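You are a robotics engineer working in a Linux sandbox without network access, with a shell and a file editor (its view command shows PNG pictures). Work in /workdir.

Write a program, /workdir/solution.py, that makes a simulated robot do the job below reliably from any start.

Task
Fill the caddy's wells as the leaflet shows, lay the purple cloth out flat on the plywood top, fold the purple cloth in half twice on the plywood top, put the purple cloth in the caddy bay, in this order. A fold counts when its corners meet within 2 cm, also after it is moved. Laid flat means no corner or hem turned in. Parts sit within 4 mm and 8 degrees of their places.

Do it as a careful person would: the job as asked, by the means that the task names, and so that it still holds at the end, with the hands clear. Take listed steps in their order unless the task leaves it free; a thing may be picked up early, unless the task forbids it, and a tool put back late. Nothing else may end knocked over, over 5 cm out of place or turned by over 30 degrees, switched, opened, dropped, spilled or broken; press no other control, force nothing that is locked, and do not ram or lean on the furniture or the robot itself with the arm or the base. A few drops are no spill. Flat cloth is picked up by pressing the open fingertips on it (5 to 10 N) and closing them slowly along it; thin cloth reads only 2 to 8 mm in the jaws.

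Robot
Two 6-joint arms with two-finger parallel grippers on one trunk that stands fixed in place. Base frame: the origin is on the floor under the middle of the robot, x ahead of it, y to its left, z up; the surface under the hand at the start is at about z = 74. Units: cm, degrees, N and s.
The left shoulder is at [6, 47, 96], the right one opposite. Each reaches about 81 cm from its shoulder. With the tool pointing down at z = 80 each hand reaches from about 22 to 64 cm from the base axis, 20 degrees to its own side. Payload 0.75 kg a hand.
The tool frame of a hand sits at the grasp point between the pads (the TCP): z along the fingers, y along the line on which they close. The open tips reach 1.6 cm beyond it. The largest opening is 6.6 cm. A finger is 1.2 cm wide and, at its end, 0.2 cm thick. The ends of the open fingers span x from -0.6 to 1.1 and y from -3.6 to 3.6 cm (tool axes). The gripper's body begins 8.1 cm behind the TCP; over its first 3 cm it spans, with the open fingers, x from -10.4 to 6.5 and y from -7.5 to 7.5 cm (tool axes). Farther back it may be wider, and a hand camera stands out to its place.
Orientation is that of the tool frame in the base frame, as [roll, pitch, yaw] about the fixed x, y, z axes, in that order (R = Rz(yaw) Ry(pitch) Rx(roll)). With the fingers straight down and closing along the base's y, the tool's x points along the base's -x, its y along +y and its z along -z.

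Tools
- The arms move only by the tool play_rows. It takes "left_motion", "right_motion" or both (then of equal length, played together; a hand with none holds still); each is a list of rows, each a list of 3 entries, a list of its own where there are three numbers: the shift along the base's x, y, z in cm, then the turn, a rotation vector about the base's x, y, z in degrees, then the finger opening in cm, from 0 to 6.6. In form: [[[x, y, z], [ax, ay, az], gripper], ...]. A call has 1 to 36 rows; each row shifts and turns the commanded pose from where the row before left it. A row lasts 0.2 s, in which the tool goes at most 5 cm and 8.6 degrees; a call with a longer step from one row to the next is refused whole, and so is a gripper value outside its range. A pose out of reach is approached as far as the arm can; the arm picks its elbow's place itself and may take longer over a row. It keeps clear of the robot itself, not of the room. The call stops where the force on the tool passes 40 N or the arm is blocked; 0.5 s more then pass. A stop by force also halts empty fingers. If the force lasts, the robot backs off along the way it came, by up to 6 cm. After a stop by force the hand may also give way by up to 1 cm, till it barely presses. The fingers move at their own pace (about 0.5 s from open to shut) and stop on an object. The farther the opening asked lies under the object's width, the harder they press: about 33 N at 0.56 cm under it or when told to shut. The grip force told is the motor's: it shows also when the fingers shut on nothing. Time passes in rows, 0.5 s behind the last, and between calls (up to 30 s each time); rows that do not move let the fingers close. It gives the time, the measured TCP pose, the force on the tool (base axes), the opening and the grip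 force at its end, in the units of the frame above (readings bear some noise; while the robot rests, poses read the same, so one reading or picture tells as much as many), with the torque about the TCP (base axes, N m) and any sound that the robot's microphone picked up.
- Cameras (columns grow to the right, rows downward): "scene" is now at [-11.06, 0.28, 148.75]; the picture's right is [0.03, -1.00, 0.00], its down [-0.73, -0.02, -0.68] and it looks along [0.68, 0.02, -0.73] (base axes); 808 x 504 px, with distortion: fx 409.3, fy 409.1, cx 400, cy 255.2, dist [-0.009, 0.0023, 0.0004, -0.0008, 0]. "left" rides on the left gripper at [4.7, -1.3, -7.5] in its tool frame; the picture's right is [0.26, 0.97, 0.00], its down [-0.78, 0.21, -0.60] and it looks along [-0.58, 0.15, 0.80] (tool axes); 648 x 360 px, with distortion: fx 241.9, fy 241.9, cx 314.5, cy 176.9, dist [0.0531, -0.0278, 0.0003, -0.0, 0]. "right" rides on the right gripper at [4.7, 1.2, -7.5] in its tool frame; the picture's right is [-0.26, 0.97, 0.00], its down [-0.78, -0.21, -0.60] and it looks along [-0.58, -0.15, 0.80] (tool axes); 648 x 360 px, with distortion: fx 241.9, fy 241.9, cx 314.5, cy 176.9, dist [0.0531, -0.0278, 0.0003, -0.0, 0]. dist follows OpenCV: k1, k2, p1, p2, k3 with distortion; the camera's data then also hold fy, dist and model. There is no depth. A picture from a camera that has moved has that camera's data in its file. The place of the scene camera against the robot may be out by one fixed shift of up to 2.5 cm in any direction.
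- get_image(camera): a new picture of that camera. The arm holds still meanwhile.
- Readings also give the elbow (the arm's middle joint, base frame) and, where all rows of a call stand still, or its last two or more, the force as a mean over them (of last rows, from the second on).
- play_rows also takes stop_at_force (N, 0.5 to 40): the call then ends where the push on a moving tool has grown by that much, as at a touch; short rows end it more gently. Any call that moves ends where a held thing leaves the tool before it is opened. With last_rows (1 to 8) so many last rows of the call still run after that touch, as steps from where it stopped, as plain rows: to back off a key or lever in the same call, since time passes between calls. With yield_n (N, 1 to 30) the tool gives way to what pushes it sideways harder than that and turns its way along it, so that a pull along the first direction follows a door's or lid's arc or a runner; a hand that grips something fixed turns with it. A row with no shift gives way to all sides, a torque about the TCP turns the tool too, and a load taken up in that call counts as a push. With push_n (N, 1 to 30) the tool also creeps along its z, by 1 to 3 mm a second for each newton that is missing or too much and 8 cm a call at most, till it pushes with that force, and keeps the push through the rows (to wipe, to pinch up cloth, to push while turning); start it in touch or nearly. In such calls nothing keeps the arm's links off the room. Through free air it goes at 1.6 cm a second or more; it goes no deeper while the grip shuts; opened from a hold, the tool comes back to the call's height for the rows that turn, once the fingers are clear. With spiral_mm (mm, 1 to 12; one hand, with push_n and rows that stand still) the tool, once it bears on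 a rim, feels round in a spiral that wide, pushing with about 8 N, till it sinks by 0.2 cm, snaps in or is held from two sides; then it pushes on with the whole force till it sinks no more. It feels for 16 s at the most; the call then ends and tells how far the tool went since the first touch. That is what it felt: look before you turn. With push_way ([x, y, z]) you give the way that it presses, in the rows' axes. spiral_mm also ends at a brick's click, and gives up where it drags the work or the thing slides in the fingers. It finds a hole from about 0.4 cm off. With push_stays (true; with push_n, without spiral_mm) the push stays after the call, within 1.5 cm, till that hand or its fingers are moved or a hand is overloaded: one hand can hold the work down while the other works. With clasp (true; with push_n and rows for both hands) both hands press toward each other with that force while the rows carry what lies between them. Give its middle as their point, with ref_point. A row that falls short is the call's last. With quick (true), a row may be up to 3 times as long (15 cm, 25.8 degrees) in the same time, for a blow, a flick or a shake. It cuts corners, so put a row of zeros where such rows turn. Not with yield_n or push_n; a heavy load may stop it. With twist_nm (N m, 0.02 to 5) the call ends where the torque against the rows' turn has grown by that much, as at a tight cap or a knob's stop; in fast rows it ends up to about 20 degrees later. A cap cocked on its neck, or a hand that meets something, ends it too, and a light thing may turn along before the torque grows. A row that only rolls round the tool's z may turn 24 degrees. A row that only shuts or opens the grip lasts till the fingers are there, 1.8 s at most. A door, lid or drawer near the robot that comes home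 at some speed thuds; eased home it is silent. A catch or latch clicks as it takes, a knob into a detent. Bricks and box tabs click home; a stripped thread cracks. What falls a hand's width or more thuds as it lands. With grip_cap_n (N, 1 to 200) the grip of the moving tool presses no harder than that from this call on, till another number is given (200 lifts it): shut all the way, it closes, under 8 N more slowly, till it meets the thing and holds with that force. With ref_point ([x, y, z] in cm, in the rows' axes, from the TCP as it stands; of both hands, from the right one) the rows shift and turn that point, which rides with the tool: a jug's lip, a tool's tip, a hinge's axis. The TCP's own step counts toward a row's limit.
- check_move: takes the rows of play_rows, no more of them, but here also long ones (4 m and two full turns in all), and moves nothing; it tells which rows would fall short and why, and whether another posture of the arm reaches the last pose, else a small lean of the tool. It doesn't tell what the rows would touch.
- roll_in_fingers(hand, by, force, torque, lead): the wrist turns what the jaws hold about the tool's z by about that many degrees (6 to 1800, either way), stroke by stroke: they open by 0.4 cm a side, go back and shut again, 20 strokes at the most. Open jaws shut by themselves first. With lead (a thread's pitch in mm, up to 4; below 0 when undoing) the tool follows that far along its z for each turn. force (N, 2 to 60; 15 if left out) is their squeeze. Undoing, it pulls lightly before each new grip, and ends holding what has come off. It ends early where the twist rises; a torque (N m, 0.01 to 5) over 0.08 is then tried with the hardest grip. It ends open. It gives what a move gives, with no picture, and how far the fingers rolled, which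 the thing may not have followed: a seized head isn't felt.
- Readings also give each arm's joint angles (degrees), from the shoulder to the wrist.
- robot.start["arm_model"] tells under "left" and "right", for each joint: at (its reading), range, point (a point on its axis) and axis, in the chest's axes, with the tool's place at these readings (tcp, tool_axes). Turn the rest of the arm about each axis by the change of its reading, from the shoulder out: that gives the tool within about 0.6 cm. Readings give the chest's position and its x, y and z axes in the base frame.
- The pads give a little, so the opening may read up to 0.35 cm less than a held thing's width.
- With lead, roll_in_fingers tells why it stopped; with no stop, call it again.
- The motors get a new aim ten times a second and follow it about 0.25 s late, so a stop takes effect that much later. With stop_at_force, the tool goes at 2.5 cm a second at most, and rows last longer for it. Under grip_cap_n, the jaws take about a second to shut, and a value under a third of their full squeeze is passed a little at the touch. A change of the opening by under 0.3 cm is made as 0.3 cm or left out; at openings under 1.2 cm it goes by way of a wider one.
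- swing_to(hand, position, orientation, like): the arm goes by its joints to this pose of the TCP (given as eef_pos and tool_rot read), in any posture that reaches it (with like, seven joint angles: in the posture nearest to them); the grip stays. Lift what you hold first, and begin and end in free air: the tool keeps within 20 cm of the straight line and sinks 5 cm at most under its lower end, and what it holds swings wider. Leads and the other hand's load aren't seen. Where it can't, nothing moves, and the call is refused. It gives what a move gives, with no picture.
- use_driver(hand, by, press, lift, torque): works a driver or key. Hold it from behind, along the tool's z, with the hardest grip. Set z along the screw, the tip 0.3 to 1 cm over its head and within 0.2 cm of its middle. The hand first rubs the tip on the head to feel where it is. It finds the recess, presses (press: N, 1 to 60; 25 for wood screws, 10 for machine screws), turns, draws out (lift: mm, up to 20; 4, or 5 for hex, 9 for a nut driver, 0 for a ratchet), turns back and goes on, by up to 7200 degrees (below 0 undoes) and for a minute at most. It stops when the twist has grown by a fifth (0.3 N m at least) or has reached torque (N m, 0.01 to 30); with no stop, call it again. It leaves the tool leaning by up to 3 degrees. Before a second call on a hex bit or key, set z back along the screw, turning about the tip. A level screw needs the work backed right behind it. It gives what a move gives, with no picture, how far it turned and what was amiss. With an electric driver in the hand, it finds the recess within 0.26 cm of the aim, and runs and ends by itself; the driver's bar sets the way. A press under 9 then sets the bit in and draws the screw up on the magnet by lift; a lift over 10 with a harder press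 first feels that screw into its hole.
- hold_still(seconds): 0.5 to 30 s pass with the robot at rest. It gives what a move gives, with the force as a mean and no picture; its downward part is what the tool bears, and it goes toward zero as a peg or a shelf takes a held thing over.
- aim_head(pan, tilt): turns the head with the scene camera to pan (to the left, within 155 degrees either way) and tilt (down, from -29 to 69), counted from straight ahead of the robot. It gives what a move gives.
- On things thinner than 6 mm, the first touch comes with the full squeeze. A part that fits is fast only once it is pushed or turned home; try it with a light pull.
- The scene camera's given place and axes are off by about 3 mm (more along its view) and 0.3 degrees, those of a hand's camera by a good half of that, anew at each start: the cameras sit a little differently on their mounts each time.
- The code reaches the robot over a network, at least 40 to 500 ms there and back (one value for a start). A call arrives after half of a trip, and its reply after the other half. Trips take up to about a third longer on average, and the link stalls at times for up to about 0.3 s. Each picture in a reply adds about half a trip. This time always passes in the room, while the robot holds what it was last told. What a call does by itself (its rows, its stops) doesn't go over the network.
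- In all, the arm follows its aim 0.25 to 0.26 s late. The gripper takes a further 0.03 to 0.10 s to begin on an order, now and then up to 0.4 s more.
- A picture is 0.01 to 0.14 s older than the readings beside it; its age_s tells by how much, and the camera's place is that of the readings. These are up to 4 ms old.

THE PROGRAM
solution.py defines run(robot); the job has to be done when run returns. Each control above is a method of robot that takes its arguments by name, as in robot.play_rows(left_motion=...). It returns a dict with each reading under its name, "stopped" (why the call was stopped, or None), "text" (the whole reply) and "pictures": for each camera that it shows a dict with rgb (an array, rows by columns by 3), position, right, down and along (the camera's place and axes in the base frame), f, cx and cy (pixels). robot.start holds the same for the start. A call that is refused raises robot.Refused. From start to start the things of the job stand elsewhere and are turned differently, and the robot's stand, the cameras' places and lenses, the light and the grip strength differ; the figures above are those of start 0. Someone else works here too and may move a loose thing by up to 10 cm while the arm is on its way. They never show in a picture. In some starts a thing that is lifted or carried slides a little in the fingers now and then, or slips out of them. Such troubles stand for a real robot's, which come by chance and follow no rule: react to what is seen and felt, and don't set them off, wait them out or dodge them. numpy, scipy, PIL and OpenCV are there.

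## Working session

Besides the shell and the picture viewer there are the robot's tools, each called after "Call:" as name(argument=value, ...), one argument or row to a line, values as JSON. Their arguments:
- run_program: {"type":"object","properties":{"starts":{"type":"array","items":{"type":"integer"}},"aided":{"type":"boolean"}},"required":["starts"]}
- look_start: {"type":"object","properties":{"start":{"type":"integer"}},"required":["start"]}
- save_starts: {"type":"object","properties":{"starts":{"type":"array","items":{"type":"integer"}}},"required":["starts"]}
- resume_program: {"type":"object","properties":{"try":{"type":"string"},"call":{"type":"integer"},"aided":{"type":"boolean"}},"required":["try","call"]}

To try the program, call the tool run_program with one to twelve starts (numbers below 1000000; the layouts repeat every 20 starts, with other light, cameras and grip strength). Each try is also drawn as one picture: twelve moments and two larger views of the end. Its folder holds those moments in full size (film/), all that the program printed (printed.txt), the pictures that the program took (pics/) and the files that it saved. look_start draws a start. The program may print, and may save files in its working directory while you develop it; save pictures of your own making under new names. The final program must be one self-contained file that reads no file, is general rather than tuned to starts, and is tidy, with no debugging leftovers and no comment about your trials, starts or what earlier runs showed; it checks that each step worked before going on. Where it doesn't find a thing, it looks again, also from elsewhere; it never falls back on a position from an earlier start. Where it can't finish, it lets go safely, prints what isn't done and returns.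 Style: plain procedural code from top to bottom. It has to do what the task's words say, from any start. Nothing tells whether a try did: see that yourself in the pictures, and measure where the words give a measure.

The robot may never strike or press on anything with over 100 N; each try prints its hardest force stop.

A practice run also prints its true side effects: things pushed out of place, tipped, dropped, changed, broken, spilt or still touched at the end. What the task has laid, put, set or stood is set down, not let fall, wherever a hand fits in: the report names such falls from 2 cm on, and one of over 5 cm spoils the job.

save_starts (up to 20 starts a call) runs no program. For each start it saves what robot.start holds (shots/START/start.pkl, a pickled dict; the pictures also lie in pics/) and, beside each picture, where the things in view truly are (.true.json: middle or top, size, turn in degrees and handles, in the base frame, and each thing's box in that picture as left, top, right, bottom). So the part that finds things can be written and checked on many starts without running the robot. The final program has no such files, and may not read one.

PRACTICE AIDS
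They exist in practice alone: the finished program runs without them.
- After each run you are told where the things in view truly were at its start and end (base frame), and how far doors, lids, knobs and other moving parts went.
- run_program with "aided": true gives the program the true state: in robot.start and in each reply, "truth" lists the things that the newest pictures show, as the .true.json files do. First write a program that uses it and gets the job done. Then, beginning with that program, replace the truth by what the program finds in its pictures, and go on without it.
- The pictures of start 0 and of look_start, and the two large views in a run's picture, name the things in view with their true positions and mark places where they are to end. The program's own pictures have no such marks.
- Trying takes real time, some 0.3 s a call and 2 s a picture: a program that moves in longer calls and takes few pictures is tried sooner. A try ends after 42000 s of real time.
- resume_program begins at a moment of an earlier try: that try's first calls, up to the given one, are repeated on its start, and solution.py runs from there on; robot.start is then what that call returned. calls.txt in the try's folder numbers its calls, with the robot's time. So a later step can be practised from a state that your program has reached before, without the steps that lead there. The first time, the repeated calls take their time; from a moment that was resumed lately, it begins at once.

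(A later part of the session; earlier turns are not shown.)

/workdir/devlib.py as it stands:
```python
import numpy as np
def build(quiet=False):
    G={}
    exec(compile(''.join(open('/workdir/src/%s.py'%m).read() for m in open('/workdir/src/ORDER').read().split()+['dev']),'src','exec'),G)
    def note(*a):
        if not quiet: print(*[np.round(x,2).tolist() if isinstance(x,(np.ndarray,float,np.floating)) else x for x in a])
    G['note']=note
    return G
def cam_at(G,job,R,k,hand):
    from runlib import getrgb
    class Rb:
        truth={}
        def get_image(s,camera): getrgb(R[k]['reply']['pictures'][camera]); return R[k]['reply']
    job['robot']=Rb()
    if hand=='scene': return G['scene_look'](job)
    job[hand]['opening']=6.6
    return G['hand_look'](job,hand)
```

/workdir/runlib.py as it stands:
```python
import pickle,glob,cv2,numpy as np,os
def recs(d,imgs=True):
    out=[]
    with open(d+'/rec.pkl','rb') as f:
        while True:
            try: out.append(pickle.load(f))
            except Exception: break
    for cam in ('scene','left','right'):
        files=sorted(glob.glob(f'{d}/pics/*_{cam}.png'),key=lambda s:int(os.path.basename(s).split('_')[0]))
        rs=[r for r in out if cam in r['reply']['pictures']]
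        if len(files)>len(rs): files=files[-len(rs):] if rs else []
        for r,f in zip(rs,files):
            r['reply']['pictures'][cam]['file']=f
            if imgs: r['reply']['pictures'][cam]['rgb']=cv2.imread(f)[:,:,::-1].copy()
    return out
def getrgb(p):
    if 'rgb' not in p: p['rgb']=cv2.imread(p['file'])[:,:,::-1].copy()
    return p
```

```bash
cd /workdir && cat src/clothsee.py src/touch.py src/dev.py
```

```text
# -------------------------------------------------------- seeing the cloth

CLOTH_SIDE = 30.0


def neutral_of(cam):
    """The camera's colour cast, read from the grey things in the picture."""
    values = tints(cam, 0)[::3, ::3].reshape(-1, 2)
    neutral = np.zeros(2)
    for width in (0.2, 0.12, 0.08):
        near = values[np.linalg.norm(values - neutral, axis=1) < width]
        if len(near) > 100:
            neutral = np.median(near, 0)
    return neutral.astype(np.float32)


def purple_mask(cam):
    """The pixels of the largest purple thing in the picture."""
    red, blue = np.moveaxis(tints(cam, neutral_of(cam)), 2, 0)
    loose = cv2.morphologyEx(((blue > 0.08) & (red > 0.03)).astype(np.uint8), cv2.MORPH_OPEN, np.ones((2, 2), np.uint8))
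    loose = np.roll(loose, (-1, -1), (0, 1)) | loose
    loose &= ((blue > 0.08) & (red > 0.03))
    count, labels = cv2.connectedComponents(cv2.morphologyEx(loose, cv2.MORPH_CLOSE, np.ones((3, 3), np.uint8)))
    sure = np.bincount(labels[(blue > 0.3) & (red > 0.14) & (red < blue + 0.15)], minlength=count)
    sure[0] = 0
    return ndimage.binary_fill_holes((sure > max(40, 0.15 * sure.max()))[labels]).astype(np.uint8)


def outline_of(cam, z):
    """The cloth's outline on the level plane z: points 0.25 cm apart, anticlockwise; None if it isn't in view."""
    smooth = cv2.GaussianBlur(cv2.resize(purple_mask(cam) * 255, None, fx=3, fy=3, interpolation=cv2.INTER_LINEAR), (0, 0), 1.2)
    contours, _ = cv2.findContours((smooth > 110).astype(np.uint8), cv2.RETR_EXTERNAL, cv2.CHAIN_APPROX_NONE)
    if not contours:
        return None
    points = on_plane(cam, (max(contours, key=cv2.contourArea)[:, 0] - 1) / 3, z)[:, :2]
    if cv2.contourArea(points.astype(np.float32), True) < 0:
        points = points[::-1]
    points = ndimage.gaussian_filter1d(points, 1.5, axis=0, mode="wrap")
    along = np.r_[0, np.cumsum(np.linalg.norm(np.roll(points, -1, 0) - points, axis=1))]
    steps = np.arange(0, along[-1], 0.25)
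    return np.stack([np.interp(steps, along[:-1], points[:, k], period=along[-1]) for k in (0, 1)], 1)


def area_of(outline):
    return cv2.contourArea(outline.astype(np.float32))


def middle_of(outline):
    moments = cv2.moments(outline.astype(np.float32))
    return np.array([moments["m10"], moments["m01"]]) / max(moments["m00"], 1e-6)


def tips_of(outline, arm=3.5, bluntest=142):
    """The outline's outward corners: place, opening angle and the direction into the cloth."""
    span = int(arm / 0.25)
    ahead, behind = np.roll(outline, -span, 0) - outline, np.roll(outline, span, 0) - outline
    angle = np.degrees(np.arctan2(ahead[:, 0] * behind[:, 1] - ahead[:, 1] * behind[:, 0], np.sum(ahead * behind, 1))) % 360
    found = np.flatnonzero((angle == ndimage.minimum_filter1d(angle, span + 1, mode="wrap")) & (angle < bluntest))
    return [{"xy": outline[k], "angle": float(angle[k]), "inward": heading(ahead[k]) + angle[k] / 2, "index": int(k)}
            for k in found]


def squares_for(outline, seen):
    """Where the cloth would lie with its flaps opened, as middles and yaws: the likeliest first, then those nearly as likely."""
    tangent = np.roll(outline, -4, 0) - np.roll(outline, 4, 0)
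    tangent /= np.maximum(np.linalg.norm(tangent, axis=1, keepdims=True), 1e-6)
    half, found = CLOTH_SIDE / 2, []
    for yaw in np.arange(-45, 45, 1.0):
        points, along = turned(outline, -yaw), np.abs(turned(tangent, -yaw))
        choices = []
        for values, slant in zip(points.T, along.T):
            shifts = np.array([values.min() + half, values.max() - half])[:, None] + np.outer([1, -1], np.arange(-0.2, 1.5, 0.1))
            beyond = np.abs(values - shifts[..., None]) - half
            on_hems = 0.25 * np.sum(np.exp(-(beyond / 0.7) ** 2) * (slant < 0.3) * seen - np.clip(beyond - 0.8, 0, 3), -1)
            choices.append([(merits.max(), tried[np.argmax(merits)]) for merits, tried in zip(on_hems, shifts)])
        found += [(a + b, yaw, x, y) for a, x in choices[0] for b, y in choices[1]]
    found.sort(reverse=True)
    return [(turned([x, y], yaw), yaw) for score, yaw, x, y in found
            if score > found[0][0] - 5 and not 0 < abs(wrap(yaw - found[0][1], 90)) < 5]


def normals_of(outline, span=12):
    ahead = np.roll(outline, -span, 0) - np.roll(outline, span, 0)
    return turned(ahead / np.maximum(np.linalg.norm(ahead, axis=1, keepdims=True), 1e-6), -90)


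def lacks_of(outline, middle, yaw):
    """How far each point of the outline has to move outward to get to this square's hems."""
    points, normals = turned(outline - middle, -yaw), turned(normals_of(outline), -yaw)
    return np.maximum(np.min((CLOTH_SIDE / 2 - np.sign(normals) * points) / np.maximum(np.abs(normals), 1e-3), 1), 0)


def depths_in(outline, points):
    contour = outline.astype(np.float32)
    return np.array([cv2.pointPolygonTest(contour, (float(x), float(y)), True) for x, y in points])


def look_at_cloth(job):
    """The cloth's outline as the head sees it with the hands out of the way; None if it isn't found."""
    rot = tool_rot(np.clip(heading(-aimed_pose(job, "left")[1][:, 0]), -60, 60))
    cross_to(job, "left", (PARK["left"] + [4, 0, -2], rot), rest=2)
    resync(job, ["left"])
    cam = scene_look(job)
    return outline_of(cam, job["table"] + 0.2)


def close_outline(job, hand, target, distance, rot):
    """The cloth's outline in the hand's camera, which looks at target; which of its points are true edges; and the picture."""
    poses = [viewing_pose(job, hand, at_height(target, job["table"]), distance, tool_rot(heading(-rot[:, 0]), tilt))
             for tilt in sorted(range(-30, 41, 5), key=abs)]
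    cross_to(job, hand, max(poses, key=lambda pose: min(joint_margin(joints_at(job, hand, *pose)), 2)), FULL_OPEN, rest=2)
    resync(job, [hand])
    return outline_in_hand(job, hand)


def outline_in_hand(job, hand):
    cam = hand_look(job, hand)
    outline = outline_of(cam, job["table"] + 0.2)
    if outline is None:
        return np.zeros((0, 2)), np.zeros(0, bool), cam
    cam["hidden"] = cv2.dilate(cam["hidden"], np.ones((7, 7), np.uint8))
    seen = visible(cam, project(cam, np.c_[outline, np.full(len(outline), job["table"] + 0.2)]))
    return outline, ndimage.minimum_filter1d(seen, 5, mode="wrap"), cam


def edge_in_hand(job, cam, x, covered):
    """The y of the top's left edge at x, as this picture shows it to both sides of the cloth, which may cover so much of each."""
    expected, offsets = left_edge(job, x), np.arange(-3, 3.01, 0.1)
    places = lattice(x + np.r_[-13:-covered:0.3, covered:16:0.3], expected + offsets, [job["table"]])
    pixels = project(cam, places).reshape(-1, len(offsets), 2)
    pixels = pixels[visible(cam, pixels).all(1)]
    if len(pixels) < 8:
        note("edge unseen")
        return expected
    woodiness = np.median(sample(tints(cam, 0), pixels) @ unit(WOOD_TINT), 0)
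    fall = -ndimage.gaussian_filter1d(woodiness, 2, order=1)[10:-10]
    note("edge", offsets[10 + np.argmax(fall)], fall.max(), len(pixels))
    return expected + offsets[10 + np.argmax(fall)] * (fall.max() > 0.012)


# ------------------------------------------------------ touching the cloth

THINNEST_HOLD, NEAREST_X, SHOVE_OPENING = 0.08, 27.0, 4.0
DOWNWARD = [0, 0, -1]


def fingertips(job, hand):
    pos, rot = tool_pose(job, hand)
    return pos + rot @ TIP


def holds_cloth(job, hands):
    return all(job[hand]["opening"] > THINNEST_HOLD for hand in hands)


def tip_pose(job, xy, height, rot):
    """The pose with the fingertips' lower edge at this height over the top."""
    return at_height(xy, job["table"] + height + 0.5 * abs(rot[2, 0])) - rot @ TIP, rot


def reaching_pose(job, hand, xy, height, rot):
    """The same, with the tool leaning to or from the shoulder as far as the arm's reach demands."""
    axis = np.cross(at_height(unit(xy - SHOULDER[hand][:2]), 0), UP)
    best = (-np.inf,)
    for lean in sorted(range(-30, 88, 3), key=abs):
        pose = tip_pose(job, xy, height, rot_vec(axis * lean) @ rot)
        best = max(best, (joint_margin(joints_at(job, hand, *pose)), pose), key=lambda choice: choice[0])
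        if best[0] > 1:
            break
    return best[1]


def awkwardness(job, hand, pose, opening):
    """Grows as a pose on the top gets near the joints' bounds, or the hand near anything but the cloth."""
    q = joints_at(job, hand, *pose)
    if joint_margin(q) < -2:
        return 200 - joint_margin(q)
    points = pose[0] + hand_points(opening) @ pose[1].T
    body = points[-len(BODY_POINTS):]
    room = min(clearance(job, points).min(), caddy_distance(job, points).min(),
               np.maximum(body[:, 2] - job["table"], -inside_top(job, body)).min() - 1)
    return (0.03 * abs(q[5]) + 15 * max(0, 0.5 - joint_margin(q)) + 60 * max(0, 0.8 - room)
            + 4 * max(0, PLATFORM[1][0] - points[:, 0].min()))


def pinch_rot(job, hand, xy, azimuth, swings=(0,)):
    """The cost and the orientation of the best pinch at xy; it raises a ridge along azimuth, or one of the swings from it."""
    best = (np.inf,)
    for cost, swing, tilt in sorted((0.6 * abs(wrap(swing, 180)) + 0.5 * abs(tilt), swing, tilt)
                                    for swing in swings for tilt in range(-32, 41, 4)):
        if cost < best[0]:
            rot = tool_rot(azimuth + swing, tilt)
            best = min(best, (cost + awkwardness(job, hand, tip_pose(job, xy, 0, rot), FULL_OPEN), rot), key=lambda choice: choice[0])
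    return best


def touch_down(job, poses, opening, tolerance):
    """Lower the open fingertips to just over these poses, again and again until they are true along their line of closing."""
    move_together(job, {hand: [raised(backed(pose, 2), 3)] for hand, pose in poses.items()}, dict.fromkeys(poses, opening), rest=1)
    aims = dict(poses)
    for _ in range(4):
        move_together(job, {hand: [raised(pose, 2), raised(pose, 0.6)] for hand, pose in aims.items()}, step=1.5, rest=2)
        misses = {hand: tool_pose(job, hand)[0] - pose[0] for hand, pose in poses.items()}
        note("touch", [miss.round(2).tolist() for miss in misses.values()])
        if all(abs(misses[hand] @ pose[1][:, 1]) < tolerance and np.linalg.norm(misses[hand][:2]) < 4 * tolerance for hand, pose in poses.items()):
            break
        aims = {hand: (pos - 0.8 * misses[hand] * [1, 1, 0], rot) for hand, (pos, rot) in aims.items()}


def stroke(job, hands, force, goal, drift=(0, 0, 0)):
    """Press the fingertips on the cloth and open or close them slowly along it, while the hand goes on by drift. Gives why it stopped early, or None."""
    opening = job[hands[0]]["grip"]
    grips = np.linspace(opening, goal, 2 + int(abs(opening - goal)))[1:]
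    rows = [(np.array(drift) / len(grips), np.zeros(3), grip) for grip in grips]
    return play_together(job, dict.fromkeys(hands, still_rows(opening, 1 + force // 2) + rows + still_rows(goal, 1)),
                         push_n=force, push_way=DOWNWARD, grip_cap_n=200)


def lift_off(job, poses):
    """A press leaves the hands told to be deeper than they are: raise them to these poses till that has run out."""
    for _ in range(4):
        move_together(job, {hand: [pose] for hand, pose in poses.items()}, step=2.5, rest=2)
        low = max(pose[0][2] - tool_pose(job, hand)[0][2] for hand, pose in poses.items())
        note("lifted", [(tool_pose(job, hand)[0] - pose[0]).round(1).tolist() for hand, pose in poses.items()])
        resync(job, poses)
        if low < 0.7:
            break


def gather(job, hands, force):
    """Pinch up the cloth between the open fingertips. Gives whether they hold it."""
    if stroke(job, hands, force, 0.0):
        play_together(job, dict.fromkeys(hands, still_rows(0, 2)))
    note("gathered", [(fingertips(job, h).round(2).tolist(), job[h]["opening"], job[h]["force"].tolist()) for h in hands])
    return holds_cloth(job, hands)


def carry(job, paths, **options):
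    """Move hands that hold the cloth, going on where only a part of it has slid out. Gives whether they still hold it."""
    for _ in range(4):
        if not move_together(job, paths, **options) or not holds_cloth(job, paths):
            break
        hand = next(iter(paths))
        places = np.array([pos for pos, _ in paths[hand]])
        far = np.linalg.norm(places - tool_pose(job, hand)[0], axis=1)
        near = int(np.argmin(far))
        passed = near + 1 < len(far) and far[near + 1] < np.linalg.norm(places[near + 1] - places[near])
        paths = {hand: path[near + passed:] for hand, path in paths.items()}
    note("carried", [(fingertips(job, h).round(1).tolist(), job[h]["opening"]) for h in paths])
    return holds_cloth(job, paths)


def let_go(job, hands, way, opening):
    """Open the fingers a little and draw them off the cloth, upward and along way."""
    play_together(job, {hand: still_rows(opening, 2) for hand in hands})
    poses = {hand: aimed_pose(job, hand) for hand in hands}
    paths = {hand: [reaching_pose(job, hand, (pos + rot @ TIP)[:2] + way * far, (pos + rot @ TIP)[2] - job["table"] + high, rot)
                    for far, high in ((0.5, 2.2), (1.5, 5), (1.5, 10))] for hand, (pos, rot) in poses.items()}
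    if move_together(job, paths, step=2.5):
        move_together(job, {hand: path[-1:] for hand, path in paths.items()}, step=2.5)


def slide(job, start, end, hand="left", height=0.1):
    """Press a hand's shut fingers on the cloth at start, where it is this high, and draw it along to end."""
    places = np.linspace(start, end, 4)
    paths = [[reaching_pose(job, hand, xy, height, tool_rot(azimuth)) for xy in places] for azimuth in range(-120, 121, 30)]
    path = min(paths, key=lambda poses: sum(awkwardness(job, hand, pose, 0) for pose in poses))
    cross_to(job, hand, reaching_pose(job, hand, start, height + 7, path[0][1]), 0)
    move(job, hand, [raised(path[0], 2.5), path[0]], step=2.5)
    move(job, hand, [path[0]] * 2 + path, step=2.8, rest=1, push_n=6, push_way=DOWNWARD)
    note("slid", fingertips(job, hand) - at_height(end, job["table"]))
    pos, rot = aimed_pose(job, hand)
    move(job, hand, [reaching_pose(job, hand, (pos + rot @ TIP)[:2], height + higher, rot) for higher in (3, 9)])


def shove(job, start, yaw, swing, end, back=0.0):
    """Press the left hand's open fingertips on the cloth at start, turn it by swing and push it to end, and then back by so much."""
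    azimuths = [yaw + 90 + flip + np.linspace(0, swing, 2 + int(abs(swing) / 40)) for flip in (0, -180)]
    paths = [[tip_pose(job, start, 0.3, tool_rot(azimuth)) for azimuth in turn] + [tip_pose(job, end, 0.3, tool_rot(turn[-1]))]
             for turn in azimuths]
    path = min(paths, key=lambda poses: sum(awkwardness(job, "left", pose, SHOVE_OPENING) for pose in poses))
    pressing = {"step": 2.2, "turn": 8.3, "rest": 2, "push_n": 12, "push_way": DOWNWARD}
    cross_to(job, "left", raised(path[0], 6), SHOVE_OPENING)
    move(job, "left", [raised(path[0], 2.5), path[0]], step=2.5, rest=1)
    goal = fingertips(job, "left")[:2] + end - start
    move(job, "left", [path[0]] * 3 + path, **pressing)
    short = at_height(goal - fingertips(job, "left")[:2], 0)
    if abs(short[1]) > 0.2:
        pos, rot = aimed_pose(job, "left")
        move(job, "left", [(pos + short, rot)], **pressing)
    note("shoved", short, goal - fingertips(job, "left")[:2], vec_rot(tool_pose(job, "left")[1] @ path[-1][1].T))
    if back:
        _flaps(job, "over", ["left"], 0, True)  # DEV
        pos, rot = aimed_pose(job, "left")
        move(job, "left", [(pos - [0, back, 0], rot)], **pressing)
    pose = aimed_pose(job, "left")
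    move(job, "left", [raised(pose, 3), raised(pose, 9)], rest=2)
    resync(job, ["left"])


# DEV-ONLY
import pickle as _pickle, time as _time
_REC = []
_T0 = _time.time()
_LOG = [None]
DEV_LIMIT = 380


def note(*a):
    if _LOG[0] is None:
        _LOG[0] = open('log.txt', 'a')
    t = _REC[-1]['t'] if _REC else 0
    print('[%d %.0f %.0f]' % (len([r for r in _REC if r['name'] != 'start']), t, _time.time() - _T0),
          *[np.round(x, 2).tolist() if isinstance(x, (np.ndarray, float, np.floating)) else x for x in a], file=_LOG[0], flush=True)


class _Spy:
    def __init__(self, robot):
        self._r = robot
        self.start = robot.start
        self.Refused = robot.Refused
        self.truth = {}
        self._f = open('rec.pkl', 'wb')
        self._keep('start', {}, robot.start)

    def _keep(self, name, k, r):
        d = {a: b for a, b in r.items() if a != 'pictures'}
        d['pictures'] = {c: {a: b for a, b in p.items() if a != 'rgb'} for c, p in (r.get('pictures') or {}).items()}
        rec = dict(name=name, args=k, reply=d, t=r.get('t', _REC[-1]['t'] if _REC else 0), real=_time.time() - _T0)
        for t in r.get('truth') or []:
            self.truth[t['name']] = t
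        _REC.append(rec)
        _pickle.dump(rec, self._f)
        self._f.flush()

    def __getattr__(self, name):
        fn = getattr(self._r, name)

        def call(**k):
            r = fn(**k)
            self._keep(name, k, r)
            return r
        return call


_NAMES = {'tin': 'wax tin', 'blue': 'pocket lube can', 'green': 'tyre sealant bottle', 'red': 'chrome polish bottle', 'teal': 'visor spray bottle', 'orange': 'touch-up paint bottle', 'white': 'spare bulb case'}


def _shift(job):
    if 'shift' not in job:
        T = job['robot'].truth
        if 'care kit caddy' not in T: return np.zeros(3)
        job['shift'] = job['caddy']['pos'] - at_height(T['care kit caddy']['centre'], 74)
    return job['shift']


def part_error(job, name, pos, rot):
    t = job['robot'].truth.get(_NAMES[name])
    if not t: return None
    return (pos + rot[:, 2] * PARTS[name][-1][2] / 2 - _shift(job) - t['centre']).round(2).tolist(), t['tilt'], round(wrap(heading(rot[:, 0]) - t['yaw'] - 90, part_symmetry(name) or 1e-3))


def well_error(job, name):
    T = job['robot'].truth
    if _NAMES[name] not in T or 'care kit caddy' not in T: return None
    t, c = T[_NAMES[name]], T['care kit caddy']
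    local = rot_z(-c['yaw'] - 90) @ (np.array(t['centre']) - c['centre']) - [*WELLS[name][0], PARTS[name][-1][2] / 2 - 1.1]
    return local.round(2).tolist(), t['tilt'], round(wrap(t['yaw'] - c['yaw'], part_symmetry(name) or 1e-3)), 'caddy', c['centre'][:2], c['yaw']


_LAYOUTS = {0: [45.9, 27.6], 1: [45.6, 29.3], 2: [45.5, 37.0], 3: [39.1, 26.7], 4: [45.1, 33.6], 5: [37.9, 32.3], 6: [42.4, 11.0], 7: [36.8, 22.0], 8: [52.5, 27.5], 9: [46.6, 23.2], 10: [47.3, 30.5], 11: [46.6, 36.1], 12: [46.9, 21.9], 13: [53.2, 22.3], 14: [48.6, 28.3], 15: [36.0, 13.9], 16: [48.1, 30.4], 17: [47.9, 20.8], 18: [43.3, 26.2], 19: [51.8, 28.7]}


def _layout(job):
    t = job['robot'].truth.get('purple cloth')
    return min(_LAYOUTS, key=lambda k: np.linalg.norm(np.subtract(_LAYOUTS[k], t['centre'][:2]))) if t else 0


def _corners(job):
    t = job['robot'].truth.get('purple cloth')
    return None if not t else np.array(t['own_corners']) + _shift(job)


def _see(job, share, span, idle):
    c = _corners(job)
    if c is None: return note('SEE', share, span, idle)
    t = job['robot'].truth['purple cloth']
    note('SEE', share, span, idle, 'open', t['lies_open'], 'top', t['top_z'], c.round(1), 'sides', np.linalg.norm(c - np.roll(c, 1, 0), axis=1).round(1))


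def _spots(job, spots):
    c = _corners(job)
    if c is None: return
    for h, s in spots.items():
        d = np.linalg.norm(c[:, :2] - s, axis=1)
        note('SPOT', h, s, 'to corners', d.round(2))


def _gaps(job, tag):
    c = _corners(job)
    if c is None: return
    note('GAPS', tag, [round(float(np.linalg.norm(c[i] - c[j])), 1) for i, j in ((0, 1), (2, 3), (0, 3), (1, 2), (0, 2), (1, 3))], c.round(1), 'top', job['robot'].truth['purple cloth']['top_z'])


def _peek(job, tag, hands=()):
    for h in hands: hand_look(job, h)
    scene_look(job)
    _gaps(job, tag)
    note('PEEK', tag, [(h, fingertips(job, h).round(1).tolist(), job[h]['opening']) for h in HANDS])


def _closeups(job, hand, xy, yaw, tag):
    rot = pinch_rot(job, hand, xy, yaw, range(0, 360, 15))[1]
    close_outline(job, hand, xy, 22, rot)
    _gaps(job, tag)


def _flaps(job, tag, hands, yaw, look=False):
    if look:
        for h in hands: hand_look(job, h)
        scene_look(job)
    c = _corners(job)
    if c is None: return
    for h in hands:
        tip = fingertips(job, h)
        local = np.c_[turned(c[:, :2] - tip[:2], -yaw), c[:, 2] - 74.1]
        near = np.argsort(np.linalg.norm(local[:, :2], axis=1))[:2] if len(hands) > 1 else range(4)
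        note('FLAPS', tag, h, 'tip', tip.round(1), 'hold', job[h]['opening'], ' '.join('%s%s' % ('ABCD'[k], local[k].round(1).tolist()) for k in sorted(near)), 'top', job['robot'].truth['purple cloth']['top_z'])


def _corner_truth(job, xy):
    c = _corners(job)
    if c is None: return
    k = np.argmin(np.linalg.norm(c[:, :2] - xy, axis=1))
    note('   true', 'ABCD'[k], 'off %.2f high %.1f' % (np.linalg.norm(c[k, :2] - xy), c[k, 2] - 74.1), c[k, :2] - xy)


def _curling(job, edge):
    hand_look(job, 'left')
    c = _corners(job)
    pos, rot = tool_pose(job, 'left')
    outer = pos + rot @ (TIP + [0, job['left']['opening'] / 2, 0])
    note('CURLING outer', outer - [0, edge, 74], 'force', job['left']['force'], 'corner', c is not None and c[np.argmax(c[:, 1])] - [outer[0], edge, 74.1],
         'edge err', job['robot'].truth and edge - _shift(job)[1] - job['robot'].truth.get('plywood top', {'top': [0, np.nan]})['top'][1] - 65)
```

```bash
cd /workdir && cat t100.py t92.py
```

```text
# roundness of the corners in the hem views
import re,ast,glob,sys,numpy as np,cv2
from t71 import arr,defects
from runlib import *
import devlib
G=devlib.build(True)
def angles(o,p):
    out=[];near=np.linalg.norm(o-p,axis=1)<2.5
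    for span in (4,6,9):
        a,b=np.roll(o,-span,0)-o,np.roll(o,span,0)-o
        ang=np.degrees(np.arctan2(a[:,0]*b[:,1]-a[:,1]*b[:,0],np.sum(a*b,1)))%360
        out.append(ang[near].min() if near.any() else np.nan)
    return out
rows=[]
for d in sorted(sum([glob.glob('runs/%s_start*'%r) for r in sys.argv[1:]],[])):
    L=open(d+'/log.txt').read().split('\n');K={};R=recs(d,False)
    for i,l in enumerate(L):
        if 'GAPS flat' in l: c0=arr(l);m=c0.mean(0);K={}
        elif '] hem ' in l: K[l.split()[4]]=int(l[1:].split()[0])
        elif 'GAPS fold1' in l and len(K)==2:
            c=arr(l)
            for h,k in K.items():
                cam=G['camera_of'](getrgb(R[k]['reply']['pictures'][h]));o=G['outline_of'](cam,74.2)
                T=[t for t in R[k]['reply']['truth'] if t['name']=='purple cloth'][0]
                for j in range(4):
                    if (c0[j,1]>m[1])==(h=='left'):
                        p=np.array(T['own_corners'][j]);q=o[np.argmax((o-m[:2])@(p[:2]-m[:2]))];v=p-cam['pos'];out=p[:2]-m[:2]
                        gap=np.sort(np.linalg.norm(c-c[j],axis=1))[1]
                        rows.append((('N' if c0[j,0]<m[0] else 'F')+h[0].upper(),angles(o,q),d[-3:],'ABCD'[j],gap,p[2]-74.1,np.degrees(np.arctan2(-v[2],np.hypot(*v[:2]))),G['wrap'](G['heading'](v)-G['heading'](out))))
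for pos in ('NL','NR','FL','FR'):
    print(pos,' | '.join('%s%s %.0f %.0f %.0f g%.1f z%.1f'%(r[2],r[3],*r[1],r[4],r[5]) for r in sorted([r for r in rows if r[0]==pos],key=lambda r:-np.nan_to_num(r[1][1]))))
    print('   el',np.percentile([r[6] for r in rows if r[0]==pos],[10,50,90]).round(),'az',np.percentile([r[7] for r in rows if r[0]==pos],[10,50,90]).round())
import sys,time,pickle,os,numpy as np
from runlib import *
import devlib,jobat
G=devlib.build()
def job_of(d,n):
    f='/workdir/tmp/job_%s_%d.pkl'%(d,n)
    if not os.path.exists(f):
        job,truth,call=jobat.job_at(d,n);pickle.dump(job,open(f,'wb'))
    return pickle.load(open(f,'rb'))
if __name__=='__main__':
  d='044_start141';R=recs('runs/'+d,False)
  job=job_of(d,190); c0=job['caddy']; print(c0)
  for k in (510,695):
    job['caddy']=c0
    cam=devlib.cam_at(G,job,R,k,'scene'); t=time.time(); print(G['track_caddy'](job,cam),job['caddy'],time.time()-t)
  rng=np.random.default_rng(0)
  for i in range(8):
    a=rng.uniform(0,6.3);r=rng.uniform(2,10)
    job['caddy']=G['shifted_caddy'](c0,(r*np.cos(a),r*np.sin(a),rng.uniform(-15,15)))
    cam=devlib.cam_at(G,job,R,344,'scene'); print(G['track_caddy'](job,cam),job['caddy']['pos']-c0['pos'])
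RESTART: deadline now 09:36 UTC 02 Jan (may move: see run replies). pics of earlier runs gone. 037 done
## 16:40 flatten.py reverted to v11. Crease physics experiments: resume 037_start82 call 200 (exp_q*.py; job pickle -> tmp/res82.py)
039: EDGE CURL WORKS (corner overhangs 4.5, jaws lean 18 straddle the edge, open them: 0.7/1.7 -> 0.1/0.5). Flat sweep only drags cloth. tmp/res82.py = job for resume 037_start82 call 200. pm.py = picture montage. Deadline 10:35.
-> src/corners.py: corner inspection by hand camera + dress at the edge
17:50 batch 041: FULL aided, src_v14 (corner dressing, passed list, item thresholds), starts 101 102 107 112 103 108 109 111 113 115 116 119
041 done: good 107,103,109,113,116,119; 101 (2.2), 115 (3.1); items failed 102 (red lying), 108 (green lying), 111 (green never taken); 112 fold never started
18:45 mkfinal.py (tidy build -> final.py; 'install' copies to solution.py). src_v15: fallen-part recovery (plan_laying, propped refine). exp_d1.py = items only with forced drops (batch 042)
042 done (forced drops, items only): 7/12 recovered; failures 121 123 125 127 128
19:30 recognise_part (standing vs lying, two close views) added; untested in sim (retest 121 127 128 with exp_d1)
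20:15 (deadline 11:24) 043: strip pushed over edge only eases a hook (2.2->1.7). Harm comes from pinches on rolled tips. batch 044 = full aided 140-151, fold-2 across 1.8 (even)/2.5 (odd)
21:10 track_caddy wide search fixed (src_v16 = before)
```

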